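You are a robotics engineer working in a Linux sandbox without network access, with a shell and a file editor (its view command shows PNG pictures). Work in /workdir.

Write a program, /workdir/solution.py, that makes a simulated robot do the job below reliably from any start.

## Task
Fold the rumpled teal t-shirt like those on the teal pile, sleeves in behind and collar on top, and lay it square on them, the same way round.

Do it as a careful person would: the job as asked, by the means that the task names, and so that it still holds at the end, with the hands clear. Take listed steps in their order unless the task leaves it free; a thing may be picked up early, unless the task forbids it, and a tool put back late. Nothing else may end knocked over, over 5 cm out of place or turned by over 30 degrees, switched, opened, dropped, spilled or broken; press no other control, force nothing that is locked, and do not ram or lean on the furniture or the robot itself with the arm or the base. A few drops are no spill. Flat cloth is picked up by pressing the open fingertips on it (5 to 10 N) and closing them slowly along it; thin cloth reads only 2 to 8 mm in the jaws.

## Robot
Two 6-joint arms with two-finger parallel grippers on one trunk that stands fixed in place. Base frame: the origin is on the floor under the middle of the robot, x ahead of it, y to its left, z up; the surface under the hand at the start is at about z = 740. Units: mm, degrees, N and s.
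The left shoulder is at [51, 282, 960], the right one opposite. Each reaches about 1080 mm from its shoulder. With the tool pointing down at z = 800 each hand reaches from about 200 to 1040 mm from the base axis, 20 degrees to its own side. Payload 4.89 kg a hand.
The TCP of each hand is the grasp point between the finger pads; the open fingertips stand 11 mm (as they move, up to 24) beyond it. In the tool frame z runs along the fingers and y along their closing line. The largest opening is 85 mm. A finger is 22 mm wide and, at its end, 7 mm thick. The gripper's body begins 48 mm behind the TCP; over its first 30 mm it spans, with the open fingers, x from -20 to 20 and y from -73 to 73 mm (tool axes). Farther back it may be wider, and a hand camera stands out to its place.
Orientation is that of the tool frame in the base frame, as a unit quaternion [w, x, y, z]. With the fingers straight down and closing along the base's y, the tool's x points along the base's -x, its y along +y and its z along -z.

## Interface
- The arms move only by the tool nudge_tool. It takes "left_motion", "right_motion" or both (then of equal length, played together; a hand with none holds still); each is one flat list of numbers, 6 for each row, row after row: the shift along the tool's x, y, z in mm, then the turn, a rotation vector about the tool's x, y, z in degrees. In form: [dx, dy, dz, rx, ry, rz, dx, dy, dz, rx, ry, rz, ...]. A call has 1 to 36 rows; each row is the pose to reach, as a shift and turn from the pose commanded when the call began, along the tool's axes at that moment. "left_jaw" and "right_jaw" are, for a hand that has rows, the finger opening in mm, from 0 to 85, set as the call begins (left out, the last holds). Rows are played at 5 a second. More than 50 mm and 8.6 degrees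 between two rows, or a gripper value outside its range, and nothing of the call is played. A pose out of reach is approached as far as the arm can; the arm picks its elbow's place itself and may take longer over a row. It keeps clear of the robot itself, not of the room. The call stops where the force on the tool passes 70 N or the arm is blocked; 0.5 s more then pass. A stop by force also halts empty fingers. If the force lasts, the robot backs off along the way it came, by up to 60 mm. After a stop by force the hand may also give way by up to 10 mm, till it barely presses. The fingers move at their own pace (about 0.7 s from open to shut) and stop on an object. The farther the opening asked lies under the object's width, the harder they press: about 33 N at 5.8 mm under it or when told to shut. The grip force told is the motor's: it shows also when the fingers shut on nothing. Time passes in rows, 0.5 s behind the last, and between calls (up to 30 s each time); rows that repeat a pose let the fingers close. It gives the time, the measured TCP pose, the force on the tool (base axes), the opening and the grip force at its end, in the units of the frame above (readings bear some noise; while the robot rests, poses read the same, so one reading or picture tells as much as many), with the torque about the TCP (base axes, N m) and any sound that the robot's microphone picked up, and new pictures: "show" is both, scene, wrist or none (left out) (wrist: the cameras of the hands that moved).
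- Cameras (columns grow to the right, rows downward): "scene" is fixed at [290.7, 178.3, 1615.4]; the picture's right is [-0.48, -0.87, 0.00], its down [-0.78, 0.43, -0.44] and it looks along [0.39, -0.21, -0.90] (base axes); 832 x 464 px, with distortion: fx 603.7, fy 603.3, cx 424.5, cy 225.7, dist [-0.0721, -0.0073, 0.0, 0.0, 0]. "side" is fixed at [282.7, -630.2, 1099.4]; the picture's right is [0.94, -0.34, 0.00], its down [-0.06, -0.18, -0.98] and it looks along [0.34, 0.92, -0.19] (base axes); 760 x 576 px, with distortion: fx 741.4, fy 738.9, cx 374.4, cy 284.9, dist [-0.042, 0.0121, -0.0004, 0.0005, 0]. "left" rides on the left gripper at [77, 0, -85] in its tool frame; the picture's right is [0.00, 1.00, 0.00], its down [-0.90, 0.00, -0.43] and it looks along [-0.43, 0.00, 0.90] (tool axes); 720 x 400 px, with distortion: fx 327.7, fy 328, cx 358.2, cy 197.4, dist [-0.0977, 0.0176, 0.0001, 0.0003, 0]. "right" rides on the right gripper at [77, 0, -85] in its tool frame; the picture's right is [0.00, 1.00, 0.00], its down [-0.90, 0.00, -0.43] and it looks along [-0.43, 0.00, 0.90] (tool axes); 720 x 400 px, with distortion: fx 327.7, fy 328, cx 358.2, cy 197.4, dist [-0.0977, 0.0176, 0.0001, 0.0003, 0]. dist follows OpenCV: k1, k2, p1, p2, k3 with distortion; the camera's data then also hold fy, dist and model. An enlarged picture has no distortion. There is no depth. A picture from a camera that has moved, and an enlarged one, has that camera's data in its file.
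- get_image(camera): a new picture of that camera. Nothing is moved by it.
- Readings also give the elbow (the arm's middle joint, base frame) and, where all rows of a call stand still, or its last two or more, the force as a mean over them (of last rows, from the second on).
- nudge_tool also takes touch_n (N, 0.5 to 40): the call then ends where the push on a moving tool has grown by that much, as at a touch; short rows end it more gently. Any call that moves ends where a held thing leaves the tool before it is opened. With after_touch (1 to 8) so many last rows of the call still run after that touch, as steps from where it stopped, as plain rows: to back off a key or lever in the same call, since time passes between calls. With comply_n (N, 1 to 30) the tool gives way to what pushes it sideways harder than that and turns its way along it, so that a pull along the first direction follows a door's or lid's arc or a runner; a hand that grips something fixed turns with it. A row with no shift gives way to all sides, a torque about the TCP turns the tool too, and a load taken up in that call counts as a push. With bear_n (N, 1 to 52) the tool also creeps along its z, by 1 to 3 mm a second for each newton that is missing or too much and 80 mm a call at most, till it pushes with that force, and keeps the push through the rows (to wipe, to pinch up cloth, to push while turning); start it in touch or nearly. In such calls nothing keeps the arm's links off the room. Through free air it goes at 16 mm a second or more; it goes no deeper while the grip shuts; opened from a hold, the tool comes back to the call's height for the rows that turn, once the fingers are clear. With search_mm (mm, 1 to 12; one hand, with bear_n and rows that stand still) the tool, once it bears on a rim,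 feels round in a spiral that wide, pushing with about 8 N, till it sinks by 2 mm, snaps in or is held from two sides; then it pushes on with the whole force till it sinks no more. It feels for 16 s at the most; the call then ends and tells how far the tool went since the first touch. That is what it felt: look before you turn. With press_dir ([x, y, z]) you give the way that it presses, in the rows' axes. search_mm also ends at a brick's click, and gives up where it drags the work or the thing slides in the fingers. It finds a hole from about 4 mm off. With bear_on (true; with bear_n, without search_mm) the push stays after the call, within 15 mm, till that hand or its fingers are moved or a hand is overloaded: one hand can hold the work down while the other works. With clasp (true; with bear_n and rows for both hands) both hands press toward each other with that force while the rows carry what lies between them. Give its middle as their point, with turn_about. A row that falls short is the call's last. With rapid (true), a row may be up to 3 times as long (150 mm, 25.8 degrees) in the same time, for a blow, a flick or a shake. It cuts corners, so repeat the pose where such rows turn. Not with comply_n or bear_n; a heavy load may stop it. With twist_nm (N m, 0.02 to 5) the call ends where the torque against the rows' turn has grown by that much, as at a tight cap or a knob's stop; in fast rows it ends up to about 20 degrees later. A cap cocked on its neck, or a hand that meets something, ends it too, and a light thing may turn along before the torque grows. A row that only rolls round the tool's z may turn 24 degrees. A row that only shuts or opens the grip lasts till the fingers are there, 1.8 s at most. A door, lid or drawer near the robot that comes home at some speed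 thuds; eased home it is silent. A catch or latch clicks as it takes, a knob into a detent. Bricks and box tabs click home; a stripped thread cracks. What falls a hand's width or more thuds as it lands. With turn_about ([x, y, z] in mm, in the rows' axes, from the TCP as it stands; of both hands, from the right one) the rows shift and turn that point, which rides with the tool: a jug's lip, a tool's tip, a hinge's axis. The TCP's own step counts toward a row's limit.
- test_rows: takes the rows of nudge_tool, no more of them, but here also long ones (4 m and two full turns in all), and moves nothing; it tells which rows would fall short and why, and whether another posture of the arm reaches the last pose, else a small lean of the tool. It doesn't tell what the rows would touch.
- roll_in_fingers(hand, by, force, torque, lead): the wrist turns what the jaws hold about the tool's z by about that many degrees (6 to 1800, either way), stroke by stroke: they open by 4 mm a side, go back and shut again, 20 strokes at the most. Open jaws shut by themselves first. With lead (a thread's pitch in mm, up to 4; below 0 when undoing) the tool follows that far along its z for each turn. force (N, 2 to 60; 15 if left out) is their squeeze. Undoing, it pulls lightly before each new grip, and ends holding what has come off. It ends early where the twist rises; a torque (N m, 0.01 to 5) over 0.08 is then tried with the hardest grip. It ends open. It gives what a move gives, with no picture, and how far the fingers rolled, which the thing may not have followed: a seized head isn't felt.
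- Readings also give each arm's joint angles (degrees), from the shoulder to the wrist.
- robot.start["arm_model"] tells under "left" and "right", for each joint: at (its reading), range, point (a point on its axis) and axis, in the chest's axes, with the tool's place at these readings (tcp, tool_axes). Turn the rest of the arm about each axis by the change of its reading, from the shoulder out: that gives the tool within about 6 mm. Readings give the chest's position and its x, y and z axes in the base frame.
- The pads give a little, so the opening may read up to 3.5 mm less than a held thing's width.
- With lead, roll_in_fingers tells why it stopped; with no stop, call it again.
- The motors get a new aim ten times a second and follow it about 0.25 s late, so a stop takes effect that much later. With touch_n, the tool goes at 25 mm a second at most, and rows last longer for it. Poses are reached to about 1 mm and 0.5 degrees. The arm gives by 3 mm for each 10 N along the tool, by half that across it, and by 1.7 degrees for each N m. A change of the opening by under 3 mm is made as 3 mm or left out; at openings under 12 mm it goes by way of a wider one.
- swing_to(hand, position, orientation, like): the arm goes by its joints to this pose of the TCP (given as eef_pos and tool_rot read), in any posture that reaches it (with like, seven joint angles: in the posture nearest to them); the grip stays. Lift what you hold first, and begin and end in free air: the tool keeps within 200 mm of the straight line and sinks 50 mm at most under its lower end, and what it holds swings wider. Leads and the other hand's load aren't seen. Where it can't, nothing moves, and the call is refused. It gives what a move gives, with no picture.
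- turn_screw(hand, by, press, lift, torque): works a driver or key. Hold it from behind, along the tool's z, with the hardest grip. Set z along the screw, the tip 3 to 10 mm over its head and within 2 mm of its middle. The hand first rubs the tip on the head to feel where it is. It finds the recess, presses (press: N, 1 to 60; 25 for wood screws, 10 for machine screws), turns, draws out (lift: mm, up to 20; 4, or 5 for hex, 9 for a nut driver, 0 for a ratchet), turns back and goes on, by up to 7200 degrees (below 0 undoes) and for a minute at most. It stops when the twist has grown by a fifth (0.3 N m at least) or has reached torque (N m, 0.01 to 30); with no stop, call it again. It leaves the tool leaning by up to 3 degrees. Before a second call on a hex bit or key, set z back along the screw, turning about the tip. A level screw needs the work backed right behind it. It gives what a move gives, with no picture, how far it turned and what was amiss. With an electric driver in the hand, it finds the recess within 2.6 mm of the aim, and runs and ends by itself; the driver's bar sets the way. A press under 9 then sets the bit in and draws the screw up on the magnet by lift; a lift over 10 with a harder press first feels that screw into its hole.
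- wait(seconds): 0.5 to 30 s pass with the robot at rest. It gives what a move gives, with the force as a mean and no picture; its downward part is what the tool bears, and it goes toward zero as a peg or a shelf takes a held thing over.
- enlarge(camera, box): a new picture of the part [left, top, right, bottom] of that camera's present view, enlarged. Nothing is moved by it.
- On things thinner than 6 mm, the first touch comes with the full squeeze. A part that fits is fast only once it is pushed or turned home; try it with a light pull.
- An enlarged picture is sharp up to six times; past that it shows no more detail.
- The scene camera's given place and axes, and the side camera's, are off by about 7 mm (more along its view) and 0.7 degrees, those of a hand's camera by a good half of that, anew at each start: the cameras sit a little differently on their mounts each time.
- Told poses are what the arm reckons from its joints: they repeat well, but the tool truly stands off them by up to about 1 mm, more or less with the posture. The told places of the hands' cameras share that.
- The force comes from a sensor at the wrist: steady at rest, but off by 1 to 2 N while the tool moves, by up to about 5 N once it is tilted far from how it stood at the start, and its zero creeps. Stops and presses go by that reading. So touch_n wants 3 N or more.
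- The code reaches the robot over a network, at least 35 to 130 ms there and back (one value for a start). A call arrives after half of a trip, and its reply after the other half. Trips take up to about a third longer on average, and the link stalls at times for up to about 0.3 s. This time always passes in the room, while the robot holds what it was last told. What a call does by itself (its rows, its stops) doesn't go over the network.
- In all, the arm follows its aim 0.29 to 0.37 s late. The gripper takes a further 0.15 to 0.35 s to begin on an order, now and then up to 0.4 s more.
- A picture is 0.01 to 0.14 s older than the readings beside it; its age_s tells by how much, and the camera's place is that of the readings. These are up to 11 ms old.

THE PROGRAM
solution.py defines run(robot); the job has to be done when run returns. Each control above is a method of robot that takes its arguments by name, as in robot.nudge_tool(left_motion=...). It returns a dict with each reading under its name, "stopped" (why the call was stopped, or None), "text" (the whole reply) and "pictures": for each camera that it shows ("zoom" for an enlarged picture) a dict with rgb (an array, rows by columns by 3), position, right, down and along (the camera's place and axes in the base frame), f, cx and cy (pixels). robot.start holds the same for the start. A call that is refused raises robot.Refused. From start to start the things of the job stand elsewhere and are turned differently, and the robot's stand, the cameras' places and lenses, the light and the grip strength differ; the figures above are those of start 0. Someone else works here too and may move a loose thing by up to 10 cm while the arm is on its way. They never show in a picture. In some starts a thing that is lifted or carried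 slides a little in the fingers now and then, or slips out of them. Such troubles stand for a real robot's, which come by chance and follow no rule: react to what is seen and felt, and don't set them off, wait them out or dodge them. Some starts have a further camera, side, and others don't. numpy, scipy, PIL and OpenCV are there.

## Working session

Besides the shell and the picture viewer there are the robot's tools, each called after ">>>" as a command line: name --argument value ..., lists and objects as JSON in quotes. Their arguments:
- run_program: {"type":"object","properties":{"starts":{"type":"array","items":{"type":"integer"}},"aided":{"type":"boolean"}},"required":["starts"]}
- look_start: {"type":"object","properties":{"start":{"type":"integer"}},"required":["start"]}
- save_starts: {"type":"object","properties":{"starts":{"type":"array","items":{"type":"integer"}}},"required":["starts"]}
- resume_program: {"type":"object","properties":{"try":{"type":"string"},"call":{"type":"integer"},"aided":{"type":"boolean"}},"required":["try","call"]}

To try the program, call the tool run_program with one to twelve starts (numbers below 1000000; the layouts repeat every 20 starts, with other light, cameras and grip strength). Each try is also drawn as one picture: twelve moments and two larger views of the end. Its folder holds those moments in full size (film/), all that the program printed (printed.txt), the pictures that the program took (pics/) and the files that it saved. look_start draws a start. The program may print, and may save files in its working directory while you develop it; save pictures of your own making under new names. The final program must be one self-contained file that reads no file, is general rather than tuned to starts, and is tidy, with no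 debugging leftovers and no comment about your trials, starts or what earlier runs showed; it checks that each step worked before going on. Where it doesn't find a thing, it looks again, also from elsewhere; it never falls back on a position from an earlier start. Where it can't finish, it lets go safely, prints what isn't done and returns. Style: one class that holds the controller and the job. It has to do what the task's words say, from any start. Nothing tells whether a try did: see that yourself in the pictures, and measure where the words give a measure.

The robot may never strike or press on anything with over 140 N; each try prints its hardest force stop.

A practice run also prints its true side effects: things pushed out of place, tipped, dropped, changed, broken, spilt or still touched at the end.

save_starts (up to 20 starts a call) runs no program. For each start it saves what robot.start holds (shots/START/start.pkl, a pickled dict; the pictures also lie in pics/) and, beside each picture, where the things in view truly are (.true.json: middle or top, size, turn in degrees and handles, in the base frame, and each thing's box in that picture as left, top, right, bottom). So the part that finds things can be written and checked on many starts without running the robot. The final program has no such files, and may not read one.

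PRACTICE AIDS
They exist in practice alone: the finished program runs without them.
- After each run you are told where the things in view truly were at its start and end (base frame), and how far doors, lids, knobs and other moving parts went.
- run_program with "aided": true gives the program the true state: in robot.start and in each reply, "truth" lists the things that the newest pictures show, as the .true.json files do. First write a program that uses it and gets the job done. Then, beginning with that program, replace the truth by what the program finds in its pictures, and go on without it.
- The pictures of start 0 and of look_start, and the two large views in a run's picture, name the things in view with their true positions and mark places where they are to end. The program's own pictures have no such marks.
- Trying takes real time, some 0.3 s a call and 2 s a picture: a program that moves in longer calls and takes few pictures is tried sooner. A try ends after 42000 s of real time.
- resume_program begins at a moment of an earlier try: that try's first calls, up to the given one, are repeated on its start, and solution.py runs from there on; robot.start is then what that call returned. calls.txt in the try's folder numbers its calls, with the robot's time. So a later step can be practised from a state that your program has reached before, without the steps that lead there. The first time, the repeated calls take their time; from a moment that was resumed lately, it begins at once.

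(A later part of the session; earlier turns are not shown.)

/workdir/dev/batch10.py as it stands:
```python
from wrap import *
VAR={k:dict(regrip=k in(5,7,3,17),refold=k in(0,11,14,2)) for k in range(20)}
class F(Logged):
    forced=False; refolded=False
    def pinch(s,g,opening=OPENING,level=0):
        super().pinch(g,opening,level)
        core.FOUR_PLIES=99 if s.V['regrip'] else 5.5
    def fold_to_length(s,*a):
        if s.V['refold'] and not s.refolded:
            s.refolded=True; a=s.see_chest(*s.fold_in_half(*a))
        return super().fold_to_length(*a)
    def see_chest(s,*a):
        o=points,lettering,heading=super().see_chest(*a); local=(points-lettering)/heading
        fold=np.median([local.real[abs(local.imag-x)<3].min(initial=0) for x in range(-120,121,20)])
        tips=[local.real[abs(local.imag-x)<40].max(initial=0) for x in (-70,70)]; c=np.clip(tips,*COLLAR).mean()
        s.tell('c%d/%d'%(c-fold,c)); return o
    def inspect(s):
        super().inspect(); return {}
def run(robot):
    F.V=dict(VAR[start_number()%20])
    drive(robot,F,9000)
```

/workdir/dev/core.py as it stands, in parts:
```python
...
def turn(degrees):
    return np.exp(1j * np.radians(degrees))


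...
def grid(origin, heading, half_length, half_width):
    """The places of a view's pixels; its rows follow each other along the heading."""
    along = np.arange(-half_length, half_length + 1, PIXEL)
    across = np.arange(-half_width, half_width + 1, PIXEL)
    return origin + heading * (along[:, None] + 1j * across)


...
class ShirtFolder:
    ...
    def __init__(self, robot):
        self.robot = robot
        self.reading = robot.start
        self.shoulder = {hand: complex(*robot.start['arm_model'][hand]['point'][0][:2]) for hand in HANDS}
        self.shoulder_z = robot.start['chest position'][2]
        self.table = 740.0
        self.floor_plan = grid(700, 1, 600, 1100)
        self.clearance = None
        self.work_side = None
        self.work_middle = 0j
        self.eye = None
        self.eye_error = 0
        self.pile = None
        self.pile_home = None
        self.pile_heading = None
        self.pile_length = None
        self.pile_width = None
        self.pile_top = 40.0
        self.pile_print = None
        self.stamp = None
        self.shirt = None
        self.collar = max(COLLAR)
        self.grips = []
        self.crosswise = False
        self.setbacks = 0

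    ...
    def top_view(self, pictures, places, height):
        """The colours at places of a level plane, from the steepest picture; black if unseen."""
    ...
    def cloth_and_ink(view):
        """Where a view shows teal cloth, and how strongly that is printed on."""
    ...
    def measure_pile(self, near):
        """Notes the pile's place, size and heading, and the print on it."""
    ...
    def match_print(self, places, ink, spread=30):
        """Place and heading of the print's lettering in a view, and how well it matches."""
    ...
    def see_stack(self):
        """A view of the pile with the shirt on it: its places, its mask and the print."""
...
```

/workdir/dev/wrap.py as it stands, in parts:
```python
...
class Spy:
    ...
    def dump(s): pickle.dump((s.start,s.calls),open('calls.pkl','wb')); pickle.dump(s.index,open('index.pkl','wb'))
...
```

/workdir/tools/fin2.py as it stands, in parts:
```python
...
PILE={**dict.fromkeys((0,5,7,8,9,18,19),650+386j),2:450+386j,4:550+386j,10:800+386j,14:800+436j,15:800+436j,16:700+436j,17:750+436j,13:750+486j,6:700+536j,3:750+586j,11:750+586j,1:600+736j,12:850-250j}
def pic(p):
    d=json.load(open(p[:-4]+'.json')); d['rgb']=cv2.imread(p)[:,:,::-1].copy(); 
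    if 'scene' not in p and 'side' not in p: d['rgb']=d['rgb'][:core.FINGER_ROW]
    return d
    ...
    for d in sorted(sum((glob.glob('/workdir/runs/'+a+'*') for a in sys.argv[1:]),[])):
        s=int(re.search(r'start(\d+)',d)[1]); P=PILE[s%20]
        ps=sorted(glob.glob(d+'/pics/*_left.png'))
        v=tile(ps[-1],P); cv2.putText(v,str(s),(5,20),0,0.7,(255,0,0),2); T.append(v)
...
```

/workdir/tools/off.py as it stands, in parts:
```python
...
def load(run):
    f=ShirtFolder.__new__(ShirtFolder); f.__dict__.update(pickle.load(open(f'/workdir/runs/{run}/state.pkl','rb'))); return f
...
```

```bash
cd /workdir; python3 tools/finals.py '016*' | grep ' O ' | cut -c1-200; for d in runs/016_*; do echo ${d:9} $(grep -a -E 'OFFSET|STORY (w|L)' $d/log.txt | sed 's/^\[[^]]*\] *//; s/STORY //; s/OFFSET//' | tr '\n' ' ' | cut -c1-260); done; cat tools/insp.py | head -30
```

```text
220 O  158,-123 172,129 -151,129 -184,-121 neck 169,-8 hem 114,-7 91,-67 sl 43,46 51,-50 top 817.0 length 368
221 O  155,-126 154,133 -146,134 -170,-120 neck 159,2 hem 99,10 8,-84 sl 68,60 35,-55 top 828.0 length 349
222 O  165,-134 170,136 -153,132 -182,-127 neck 178,-5 hem 120,35 96,-20 sl 65,52 55,-64 top 832.0 length 375
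223 O  112,-131 152,123 -189,115 -175,-119 neck 139,64 hem 24,-40 64,-125 sl 10,-126 -42,-107 top 834.0 length 363
224 O  141,-148 159,137 -167,114 -174,-124 neck 164,-3 hem 135,25 113,-53 sl -32,-92 60,-56 top 827.0 length 352
226 O  152,-130 144,134 -164,130 -156,-125 neck 161,16 hem 90,-8 65,-89 sl 25,46 37,-60 top 830.0 length 355
227 O  126,-148 147,147 -181,138 -159,-122 neck 155,13 hem 121,35 79,-116 sl -5,-83 25,-52 top 820.0 length 348
230 O  138,-140 180,137 -190,110 -151,-131 neck 174,21 hem 49,-44 50,-94 sl 67,-13 53,-58 top 819.0 length 351
234 O  163,-117 161,155 -159,163 -165,-126 neck 80,4 hem 88,66 89,-87 sl 61,53 86,12 top 829.0 length 374
237 O  143,-88 139,157 -179,117 -143,-126 neck 150,59 hem 44,-15 63,-102 sl 18,-97 -24,-73 top 856.0 length 362
start220 L367/251 w8.5/6.8 (11-8j) -1.0 0.94 [0.6, 0.4, 0.2, 0.3, 0.8]
start221 L348/241 w6.3/7.3 (-5+4j) 0.5 0.96 [0.4, 0.2, 0.1, -0.0, 0.6]
start222 L374/262 w7.7/8.0 (11-9j) -1.0 0.97 [0.4, 0.4, 0.2, 0.3, 0.9]
start223 L363/247 w7.7/8.0 w10.4/8.0 (-16+59j) 10.5 0.86 [1.5, 0.8, 2.3, 0.5, 0.7]
start224 L351/258 w7.6/7.6 (6-4j) -3.0 0.91 [1.0, 0.6, 0.7, 0.1, 0.8]
start225
start226 L354/258 w8.5/8.8 (2+3j) 1.0 0.93 [0.8, 0.1, 0.2, -0.1, 0.6]
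start227 L347/255 w8.8/7.6 w11.6/7.6 (-3+17j) 3.0 0.96 [0.4, 0.2, 0.7, 0.5, 1.1]
start230 L351/240 w5.2/7.6 w8.4/7.6 (1+23j) 3.0 0.96 [0.4, 0.6, 0.7, 0.5, 1.2]
start231
start234 L374/259 w8.3/7.0 (15-17j) -2.5 0.96 [0.5, 0.6, 0.5, 1.0, 0.5]
start237 L362/255 w6.9/8.0 w11.2/8.0 (-13+61j) 11.0 0.91 [1.0, 0.7, 2.4, 1.2, 1.5]
import sys,glob
sys.path.insert(0,'/workdir/tools')
from ends import *
for d in sorted(sum((glob.glob('/workdir/runs/'+a) for a in sys.argv[1:]),[])):
    run=d.split('/')[-1]; f=load(run)
    for n,(P,E),t,truth in inspections(run):
        f.pile,f.pile_heading=P,E; places=grid(P,E,260,220); v=f.top_view([view(f,run,n)],places,f.pile_top+22)
        cloth,ink=f.cloth_and_ink(v); cloth=patches(morph(cloth,cv2.MORPH_OPEN,8),0)[0]; L,h,sc=f.match_print(places,ink)
        loc=(places-P)/E; o=[]
        for side in (1j,-1j,-1,1):
            x=np.where(cloth,(loc/side).real,np.nan); ax=1 if side.imag else 0; e=np.nanmax(x[cloth.any(1)] if ax else x[:,cloth.any(0)],ax); o.append('%4d/%2d'%(abs(np.median(e)),e.max()-np.median(e)))
        g=np.log(v[...,1]+4); m=morph(cloth&~morph(ink>.05,cv2.MORPH_DILATE,14),cv2.MORPH_ERODE,10)&(loc.real<60); w=np.float32(m)
        bl=lambda s:cv2.GaussianBlur(g*w,(0,0),s)/(cv2.GaussianBlur(w,(0,0),s)+1e-6); dg=abs(bl(2)-bl(8))[m]
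        q=(L-P)/E
        print(run,'far near fold collar',*o,'sc %.2f tilt %4.1f let %4d %3d'%(sc,np.angle(h/E,deg=True),q.real,q.imag),'crease %.3f %.3f'%(np.sqrt((dg**2).mean()),np.percentile(dg,99)),round(f.pile_length/2),round(f.pile_width/2))
```

```bash
cd /workdir; python3 tools/fin2.py 016; python3 tools/insp.py '016*'; grep -a -n -B12 -A3 'TROUBLE the shirt lies out' runs/016_start231/log.txt | cut -c1-200 | grep -v TRUTH | tail -16
```

```text
016_start220 far near fold collar  132/ 4  141/ 4  169/ 8  168/16 sc 0.94 tilt -1.0 let  -62  -3 crease 0.039 0.109 179 142
016_start221 far near fold collar  132/ 6  132/ 2  168/ 5  154/14 sc 0.96 tilt  0.5 let  -69   1 crease 0.028 0.076 177 141
016_start222 far near fold collar  132/14  140/ 8  174/10  172/15 sc 0.97 tilt -1.0 let  -70  -4 crease 0.025 0.072 181 143
016_start223 far near fold collar  130/ 2  130/10  178/ 7  154/12 sc 0.86 tilt 10.5 let  -86  13 crease 0.044 0.155 176 139
016_start224 far near fold collar  134/ 4  135/ 8  164/ 6  159/18 sc 0.91 tilt -3.0 let  -76  10 crease 0.025 0.078 177 141
016_start226 far near fold collar  134/ 6  132/ 6  171/ 4  157/15 sc 0.93 tilt  1.0 let  -78  -1 crease 0.032 0.082 179 142
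016_start227 far near fold collar  143/ 0  134/16  168/12  152/13 sc 0.96 tilt  3.0 let  -81   3 crease 0.035 0.099 176 140
016_start230 far near fold collar  130/ 6  134/10  172/18  163/12 sc 0.97 tilt  3.0 let  -62   9 crease 0.041 0.116 178 140
016_start234 far near fold collar  159/ 4  134/ 6  172/ 2  154/12 sc 0.96 tilt -2.5 let  -64  -6 crease 0.027 0.082 180 142
016_start237 far near fold collar  143/ 8  131/ 6  183/22  156/14 sc 0.91 tilt 11.0 let  -84  12 crease 0.047 0.156 180 142
159-[96|4933|154.4] attempt/fold_in_half L[575, 196, 775] F[0, -1, 1] w2.9 R[917, 113, 774] F[-1, -1, 0] w3.6 
161-[99|5063|156.6] attempt/fold_in_half/release L[569, 172, 840] F[0, -1, 0] w45.2 R[897, 81, 832] F[0, 0, 0] w45.5 
163-[102|5088|159.4] attempt/see_chest/measure_shirt/look L[618, 67, 1278] F[0, 0, 0] w45.2 R[390, -358, 1162] F[0, 0, 0] w45.5 
164-[103|5089|159.4]    match (705-35j) 79.5 0.98
165-[103|5089|159.4]    STORY c353/262
166-[103|5089|159.4]    STORY half
167-[103|5089|159.4]    grip (195+180j)
168-[103|5089|159.4]    top edge [-999, -999, -999, 194, 220, 236, 258, 260, 258, 265, 267, 251, 231, 197, -999, -999, -999]
169-[103|5089|159.4]    grip (195-192j)
170:[103|5089|159.4]    TROUBLE the shirt lies out of reach
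171-[105|5093|159.4]    LET GO
172-[106|5097|161.7] try_to/let_go/release L[614, 69, 1347] F[0, 0, 0] w45.2 R[389, -358, 1162] F[1, 0, 0] w45.5 
173-[107|5105|163.9] try_to/let_go L[388, 504, 1163] F[0, 0, 0] w45.2 R[390, -358, 1162] F[0, 0, 0] w45.5 
```

View /workdir/view/a.png

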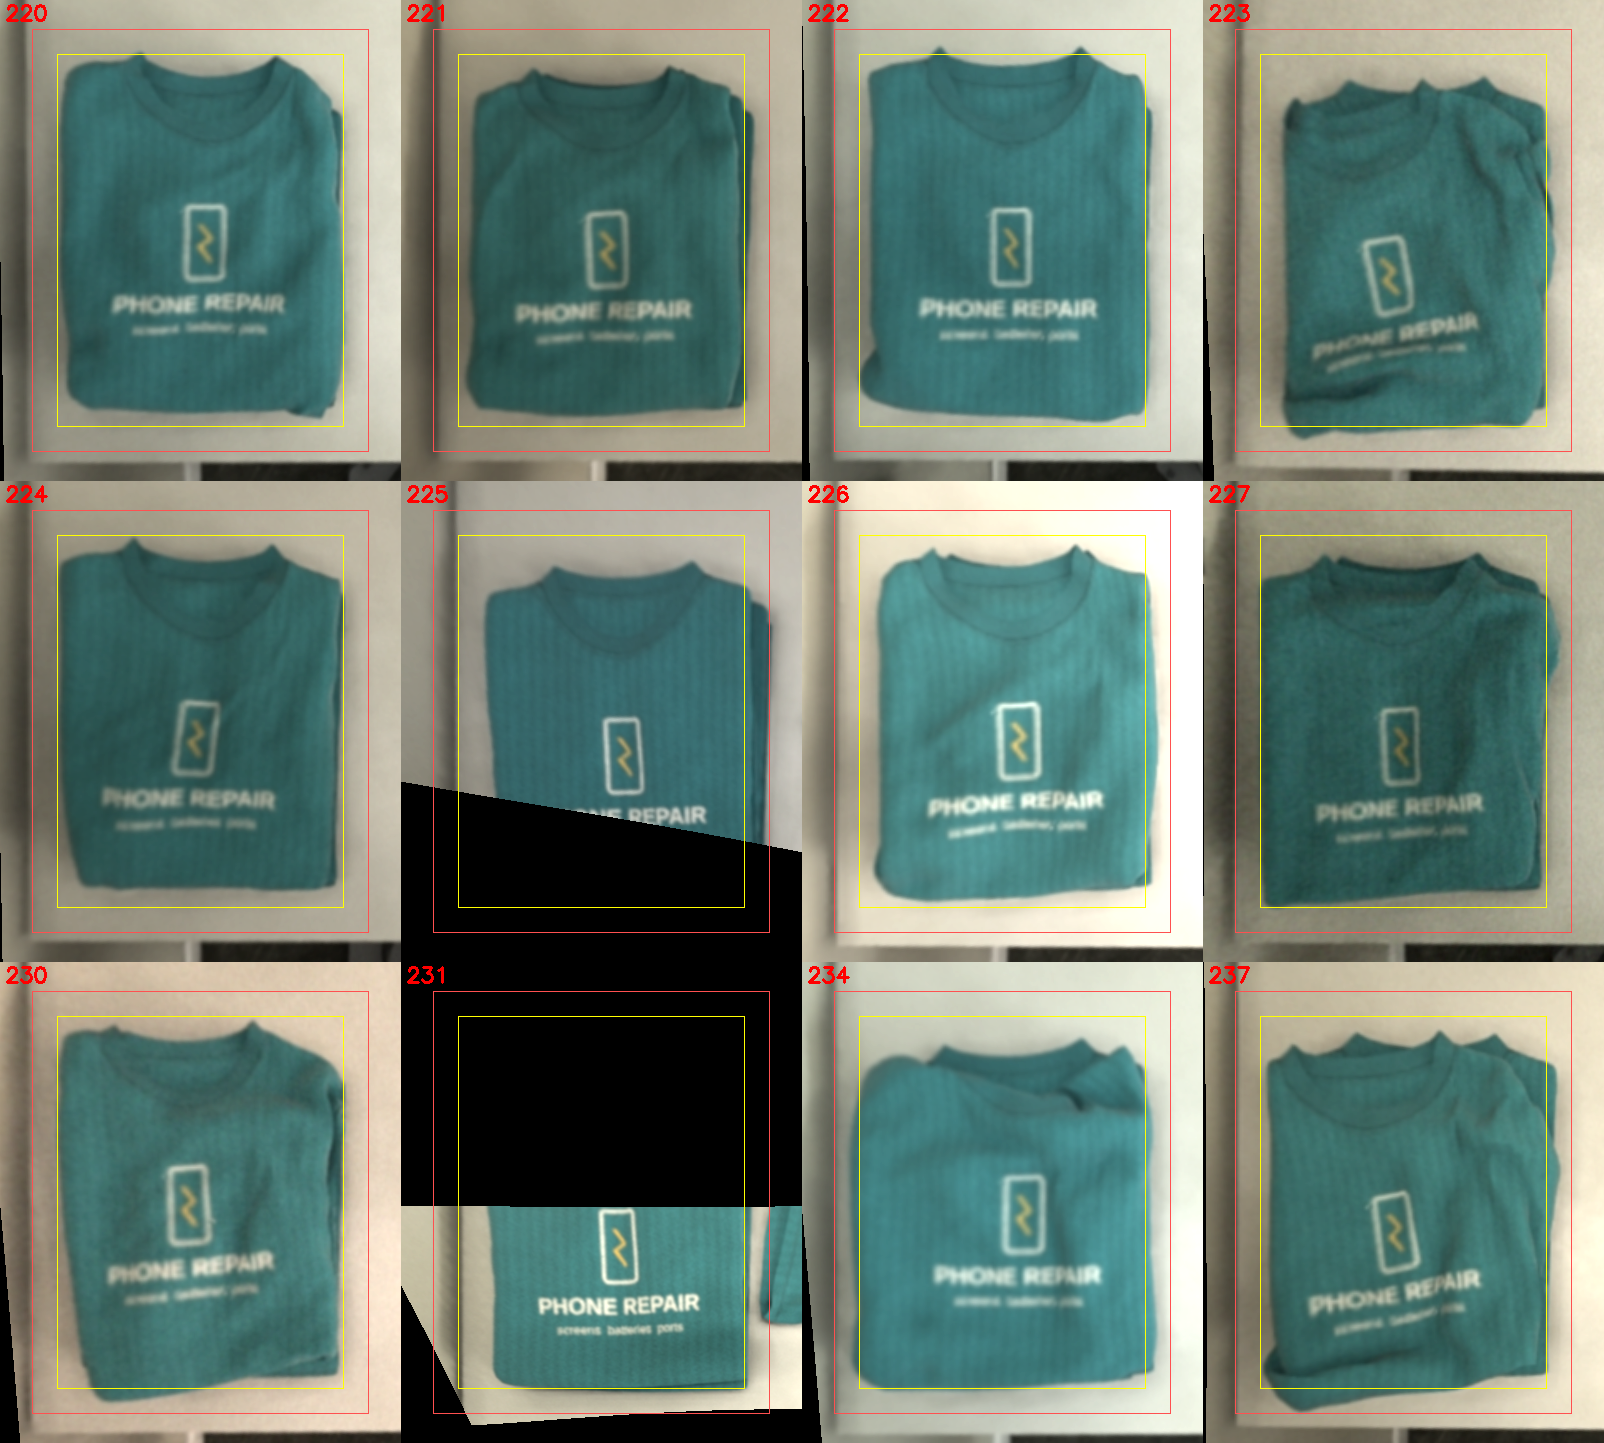

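```bash
cd /workdir; grep -a -E 'fold_onto_pile|STORY|TRUTH' runs/016_start234/log.txt | tail -32 | cut -c1-330 | sed "s/'corners.*'top_z/top/; s/'lies_open': [0-9.]*,//; s/\.0//g" | head -26; ls runs/016_start234/*.jpg | tail -22 | xargs -n1 basename | tr '\n' ' '; cat tools/sheet.py | head -20
```

```text
[109|5353|165.9]    TRUTH {'centre': [739, 104, 1141], top': 1413, 'own_corners': [[518, 172, 794], [884, -31, 786], [953, -6, 1239], [613, 225, 1259]],  'neck': [782, 
[110|5356|165.9]    TRUTH {'centre': [739, 104, 1141], top': 1413, 'own_corners': [[519, 170, 793], [883, -32, 786], [952, -5, 1239], [614, 226, 1260]],  'neck': [782, 
[111|5360|165.9]    TRUTH {'centre': [739, 104, 1141], top': 1413, 'own_corners': [[521, 167, 794], [881, -32, 787], [951, -3, 1239], [615, 225, 1260]],  'neck': [781, 
[112|5572|171.1]    TRUTH {'centre': [709, 13, 744], top': 777, 'own_corners': [[545, 229, 740], [885, -30, 742], [895, -107, 741], [595, 137, 747]],  'neck': [819, 158,
[113|5576|171.1]    TRUTH {'centre': [709, 13, 744], top': 777, 'own_corners': [[545, 229, 740], [885, -30, 742], [896, -107, 741], [595, 137, 747]],  'neck': [819, 158,
[115|5657|173.9]    TRUTH {'centre': [709, 13, 744], top': 775, 'own_corners': [[546, 229, 740], [885, -28, 742], [896, -107, 741], [594, 137, 747]],  'neck': [822, 162,
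[119|5666|176.7]    STORY c374/259
[119|5666|176.7]    STORY L374/259
[121|5672|178.8]    STORY slide-60
[132|5742|197]    STORY c371/256
[132|5742|197]    STORY pile
[133|5748|199.9] attempt/fold_onto_pile/pinch L[868, 10, 825] F[1, 0, -1] w80.3 R[736, -183, 823] F[0, 0, 0] w80 
[134|5815|201.9] attempt/fold_onto_pile/pinch L[870, 9, 760] F[0, 0, 8] w75.5 R[738, -183, 757] F[1, 0, 10] w81.3 
[134|5815|201.9]    TRUTH {'centre': [709, 13, 743], top': 775, 'own_corners': [[546, 229, 740], [888, -24, 741], [896, -105, 741], [595, 137, 747]],  'neck': [823, 159,
[135|6180|207.4] attempt/fold_onto_pile/pinch/shift L[871, 7, 769] F[-2, -3, 25] w8.3 R[741, -182, 768] F[2, 1, 30] w7 
[135|6180|207.4]    TRUTH {'centre': [717, 1, 746], top': 783, 'own_corners': [[570, 219, 742], [883, 1, 740], [891, -93, 742], [610, 116, 749]],  'neck': [843, 126, 742.
[135|6180|207.4]    STORY w8.3/7
[136|6442|211.2] attempt/fold_onto_pile L[899, 257, 1281] F[-3, 1, -2] w7.7 R[679, 208, 1279] F[2, 0, -1] w6.4 
[136|6442|211.2]    TRUTH {'centre': [811, 236, 1112], top': 1303, 'own_corners': [[891, 199, 886], [924, 230, 1253], [900, 178, 1120], [870, 232, 814]],  'neck': [957,
[137|6449|211.2]    TRUTH {'centre': [811, 237, 1112], top': 1303, 'own_corners': [[891, 202, 885], [924, 230, 1253], [900, 178, 1120], [869, 233, 814]],  'neck': [956,
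[138|6456|211.2]    TRUTH {'centre': [811, 238, 1112], top': 1303, 'own_corners': [[890, 206, 885], [924, 230, 1253], [900, 177, 1120], [869, 235, 813]],  'neck': [957
[139|6758|215.4] attempt/fold_onto_pile L[872, 256, 819] F[-2, 0, -3] w7.7 R[638, 251, 822] F[2, 1, 0] w6.4 
[139|6758|215.4]    TRUTH {'centre': [786, 389, 794], top': 840, 'own_corners': [[882, 441, 785], [883, 283, 789], [856, 429, 792], [882, 388, 780]],  'neck': [875, 378
[141|6772|215.4]    TRUTH {'centre': [786, 388, 794], top': 840, 'own_corners': [[882, 441, 785], [883, 283, 789], [856, 428, 792], [882, 388, 780]],  'neck': [875, 378
[142|6911|218.3] attempt/fold_onto_pile/release L[873, 216, 877] F[0, 1, -3] w34.9 R[628, 213, 876] F[0, 0, 0] w35.2 
[142|6911|218.3]    TRUTH {'centre': [786, 388, 792], top': 833, 'own_corners': [[882, 442, 785], [883, 288, 795], [856, 429, 792], [882, 388, 780]],  'neck': [876, 379
v113_side.jpg v114_scene.jpg v116_side.jpg v117_scene.jpg v119_left.jpg v121_left.jpg v125_side.jpg v126_scene.jpg v130_left.jpg v132_left.jpg v137_side.jpg v138_scene.jpg v140_side.jpg v141_scene.jpg v143_side.jpg v144_scene.jpg v155_left.jpg v159_side.jpg v160_scene.jpg v164_left.jpg v166_scene.jpg v167_side.jpg import sys, cv2, numpy as np
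def sheet(files, out, cols=3, w=640, labels=None):
    ims=[]
    for i,f in enumerate(files):
        im=cv2.imread(f) if isinstance(f,str) else f
        if im is None: im=np.zeros((100,180,3),np.uint8)
        im=cv2.resize(im,(w,int(im.shape[0]*w/im.shape[1])),interpolation=cv2.INTER_AREA)
        lab=labels[i] if labels else (f if isinstance(f,str) else str(i))
        cv2.putText(im,lab[-50:],(4,14),0,0.45,(0,255,255),1)
        ims.append(im)
    h=max(i.shape[0] for i in ims)
    rows=(len(ims)+cols-1)//cols
    S=np.zeros((rows*h,cols*w,3),np.uint8)
    for k,im in enumerate(ims):
        S[(k//cols)*h:(k//cols)*h+im.shape[0],(k%cols)*w:(k%cols+1)*w]=im
    cv2.imwrite(out,S)
if __name__=='__main__':
    sheet(sys.argv[4:],sys.argv[1],int(sys.argv[2]),int(sys.argv[3]))
```

```bash
cd /workdir; cat > tools/crops.py <<'EOF'
"""Caches views, in the lettering's frame, of each half fold and the inspection that followed."""
import sys,pickle; sys.path.insert(0,'/workdir/tools')
from fin2 import *
from core import *
class O(ShirtFolder):
    def __init__(s): s.table=740; s.pile_top=38; s.pile_heading=None; s.eye_error=0; s.work_side=-1; s.collar=262; s.eye='left'
    def look(s,*a,**k): return [s.p]
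    def outward(s,*a): return 1
def one(d):
    n=int(re.search(r'start(\d+)',d)[1]); P=PILE[n%20]; out=[]
    if n%20==12: return out
    ps=sorted(glob.glob(d+'/pics/*_left.png')); o=O()
    try: o.p=pic(ps[5]); o.measure_pile(P)
    except Exception as e: return out
    pile=(o.p,o.pile+o.pile_heading*o.pile_print,o.pile_heading); half=None; tries=0
    for p in ps[7:]:
        o.p=q=pic(p)
        if q['position'][2]<1340: continue
        a=np.array(q['along']); tgt=complex(*q['position'][:2])+complex(a[0],a[1])/-a[2]*310; face=np.angle(complex(a[0],a[1]),deg=True)
        if 60<face<120 and half and abs(tgt.real-P.real)<110 and tgt.imag>300 and (n%20!=1 or tgt.imag>400):
            o.pile=complex(P.real,tgt.imag)
            try: places,stack,ink=o.see_stack()
            except RuntimeError: continue
            l,h,sc=o.match_print(places,ink)
            out.append(dict(name=d.split('/')[-1].replace('start','')+'/'+p[-12:-9],pile=pile,half=half,top=(q,l,h),score=sc,stamp=o.stamp)); half=None; continue
        if abs(tgt.real-P.real)<120 and tgt.imag>330: continue
        keep=o.pile; o.pile=P+5000
        for ang in (45,75):
            pl=grid(tgt,turn(ang),300,300); ink=o.cloth_and_ink(o.top_view([q],pl,4))[1]*(pl.imag<min(P.imag-150,330))
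            l,h,sc=o.match_print(pl,np.float32(ink))
            if sc>0.7 and np.angle(h,deg=True)>28: half=(q,l,h); break
        o.pile=keep
    return out
if __name__=='__main__':
    from multiprocessing import Pool
    R=sum(Pool(8).map(one,sorted(glob.glob('/workdir/runs/01[3456]_*'))),[]); pickle.dump(R,open('/tmp/crops.pkl','wb')); print(len(R),[r['name'] for r in R])
EOF
OMP_NUM_THREADS=1 timeout 560 python3 tools/crops.py
```

```text
48 ['013_140/138', '013_141/149', '013_143/151', '013_144/136', '013_145/137', '013_146/150', '013_147/140', '013_148/138', '013_150/141', '013_154/203', '013_156/138', '014_160/139', '014_160/276', '014_161/153', '014_162/137', '014_163/209', '014_164/138', '014_166/202', '014_167/136', '014_168/143', '014_170/139', '014_173/152', '014_173/291', '014_177/155', '015_188/124', '015_189/128', '015_190/122', '015_191/140', '015_191/261', '015_191/371', '015_193/137', '015_194/135', '015_195/132', '015_195/281', '015_196/123', '015_197/175', '015_198/123', '015_199/124', '016_220/165', '016_221/160', '016_222/159', '016_223/183', '016_224/145', '016_226/158', '016_227/155', '016_230/155', '016_234/178', '016_237/167']
```

```bash
cd /workdir; cat > /tmp/c.py <<'EOF'
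import sys,pickle; sys.path.insert(0,'/workdir/tools')
from crops import *
R=pickle.load(open('/tmp/crops.pkl','rb')); o=O()
def seams(q,l,h,z,hl,hw,c=185,s1=1.0,s2=3.5):
    v=o.top_view([q],grid(l+c*h,h,hl,hw),z); g=np.log(v.mean(2)+8)
    return np.float32(cv2.GaussianBlur(g,(0,0),s1)-cv2.GaussianBlur(g,(0,0),s2))
T=[]
for r in R:
    a=seams(*r['half'],4,36,76); p=seams(*r['pile'],38,36,76,c=180); b=seams(*r['top'],58,56,100)
    cl=lambda x:np.clip(x,-.04,.04)
    f=lambda t:max(cv2.matchTemplate(cl(b),cv2.warpAffine(cl(t),cv2.getRotationMatrix2D((t.shape[1]/2,t.shape[0]/2),an,1),t.shape[::-1]),cv2.TM_CCOEFF_NORMED).max() for an in (-6,0,6))
    s,s2=f(a),f(p); r['s']=s
    im=np.vstack([np.pad(a,((0,0),(12,12)))[::-1,::-1],b[::-1,::-1]]); im=cv2.cvtColor(cv2.resize(np.uint8(np.clip(128+im*2200,0,255)),None,fx=2,fy=2),cv2.COLOR_GRAY2BGR)
    cv2.putText(im,'%s %.2f %.2f'%(r['name'][4:],s,s2),(2,14),0,.5,(0,0,255),1); T.append((s,im))
T=[t[1] for t in sorted(T,key=lambda t:t[0])]
while len(T)%8: T.append(T[0]*0)
cv2.imwrite('/workdir/view/a.png',np.vstack([np.hstack(T[i:i+8]) for i in range(0,len(T),8)]))
EOF
python3 /tmp/c.py; cd runs/016_start234; python3 ../../tools/sheet.py ../../view/b.png 3 620 v132_left.jpg v137_side.jpg v138_scene.jpg v140_side.jpg v141_scene.jpg v155_left.jpg
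```

```text
(no output)
```

View /workdir/view/a.png

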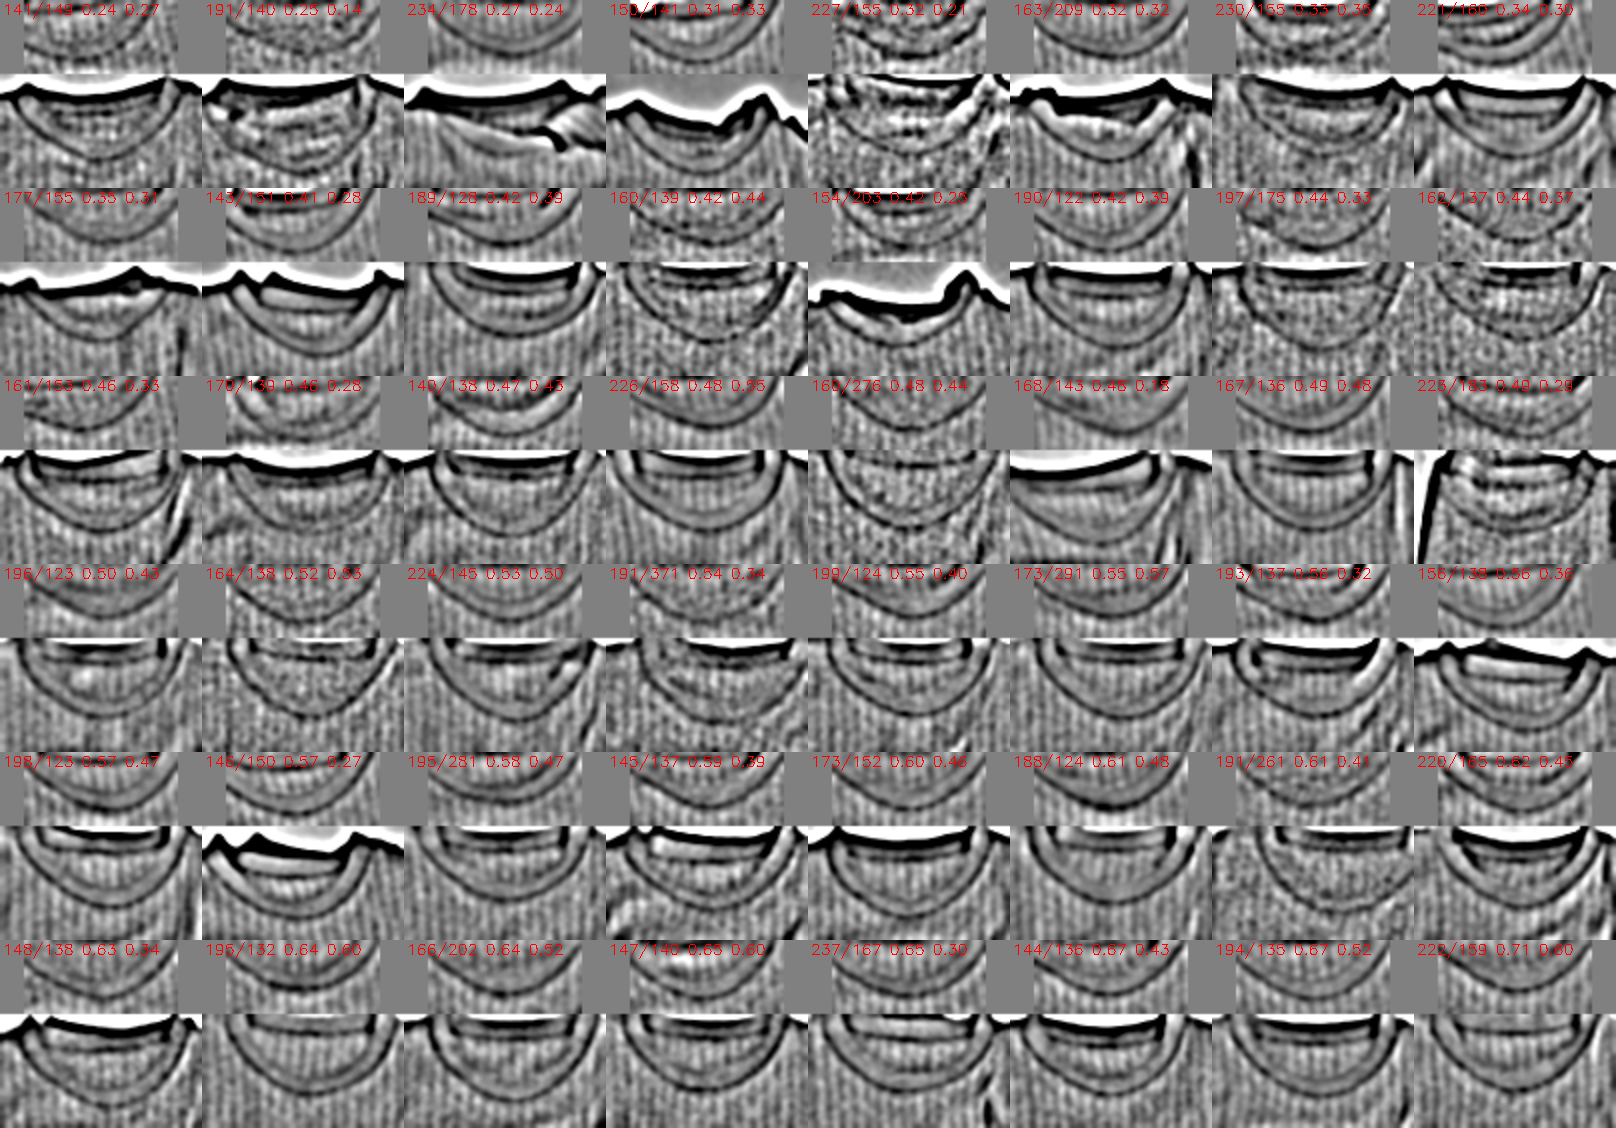

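View /workdir/view/b.png

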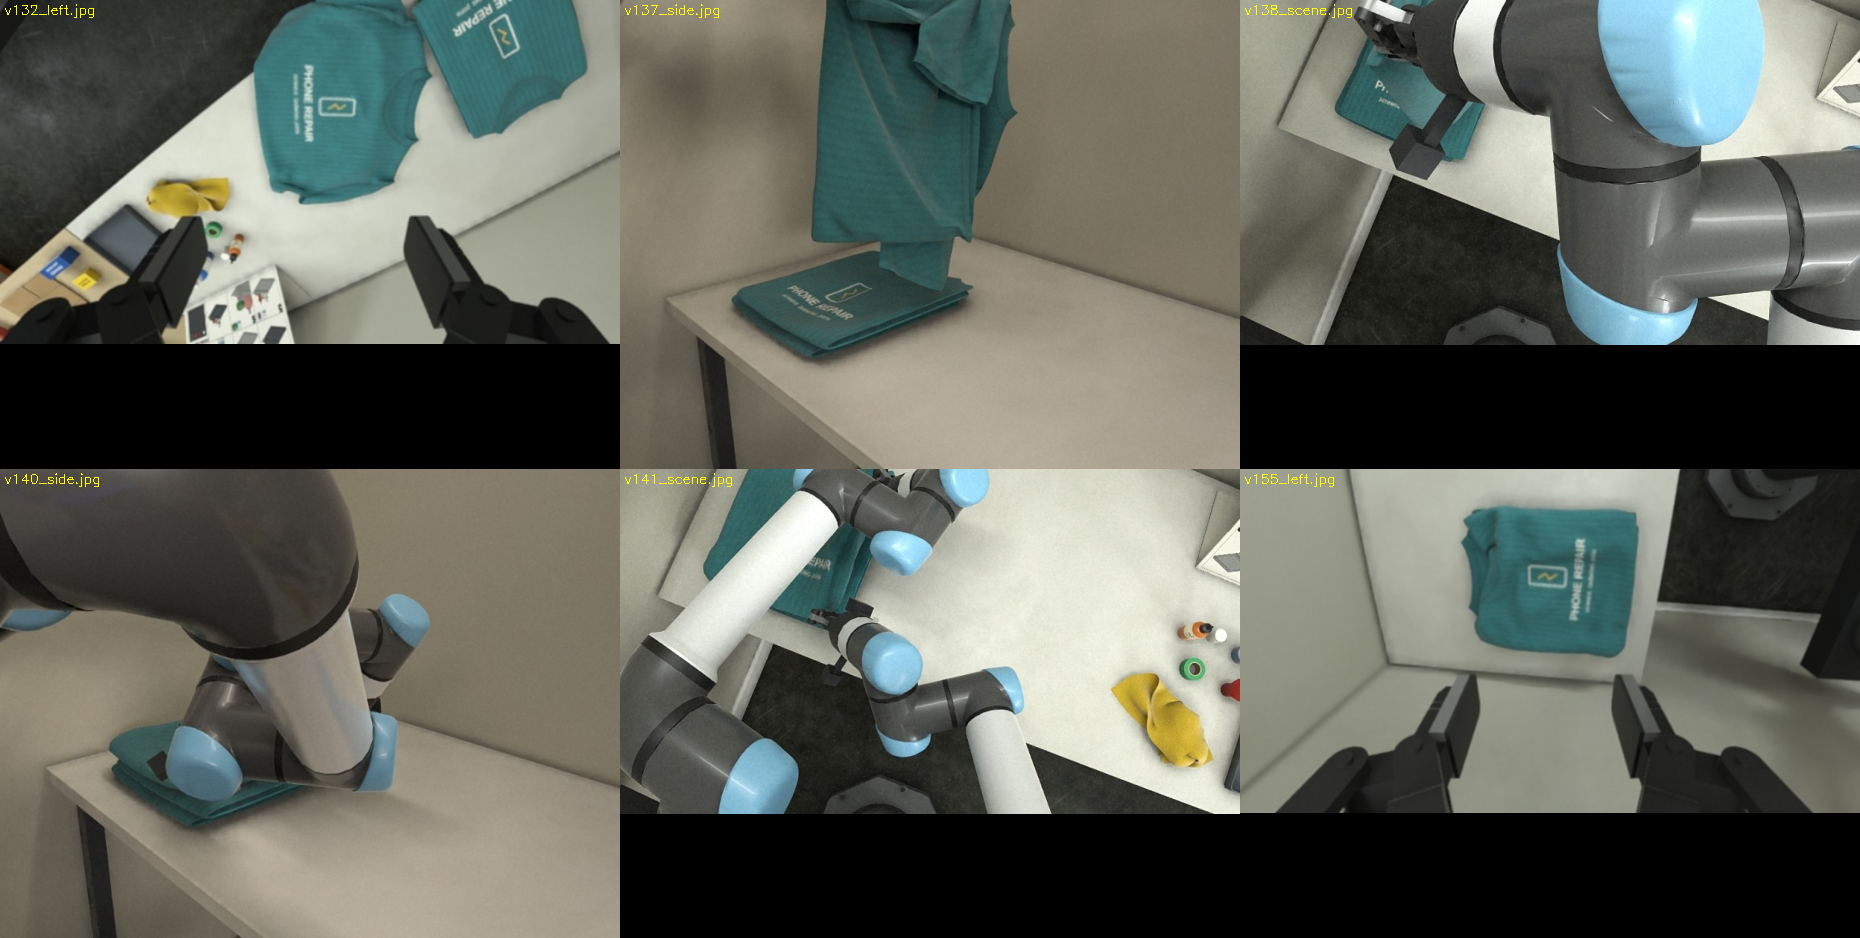

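```bash
cd /workdir; ls; ls dev tools; wc -l dev/core.py; cat solution.py
```

```text
dev
pics
runs
shots
solution.py
start0
tools
view
dev:
__pycache__
batch1.py
batch10.py
batch2.py
batch3.py
batch4.py
batch5.py
batch6.py
batch7.py
batch8.py
batch9.py
core.py
core_b10.py
core_b2.py
core_b3.py
core_b4.py
core_b5.py
core_b6.py
core_b7.py
core_b8.py
core_b9a.py
lib0.py
mock.py
mock0.py
mockrun.py
replay.py
wrap.py
wrap_b4.py

tools:
back.py
boxes.py
close.py
colours.py
colours2.py
crops.py
ed.py
ends.py
extent.py
fin2.py
finals.py
folds.py
geo.py
grips.py
halves.py
hang.py
hangs.py
hem.py
hems2.py
insp.py
lays.py
lg.py
m3.py
maps.py
off.py
offline.py
profile.py
regrips.py
sheet.py
story.py
tails.py
taut.py
top.py
vs.py
1162 dev/core.py
import sys
sys.path.insert(0,'/workdir/dev')
from batch10 import run
```

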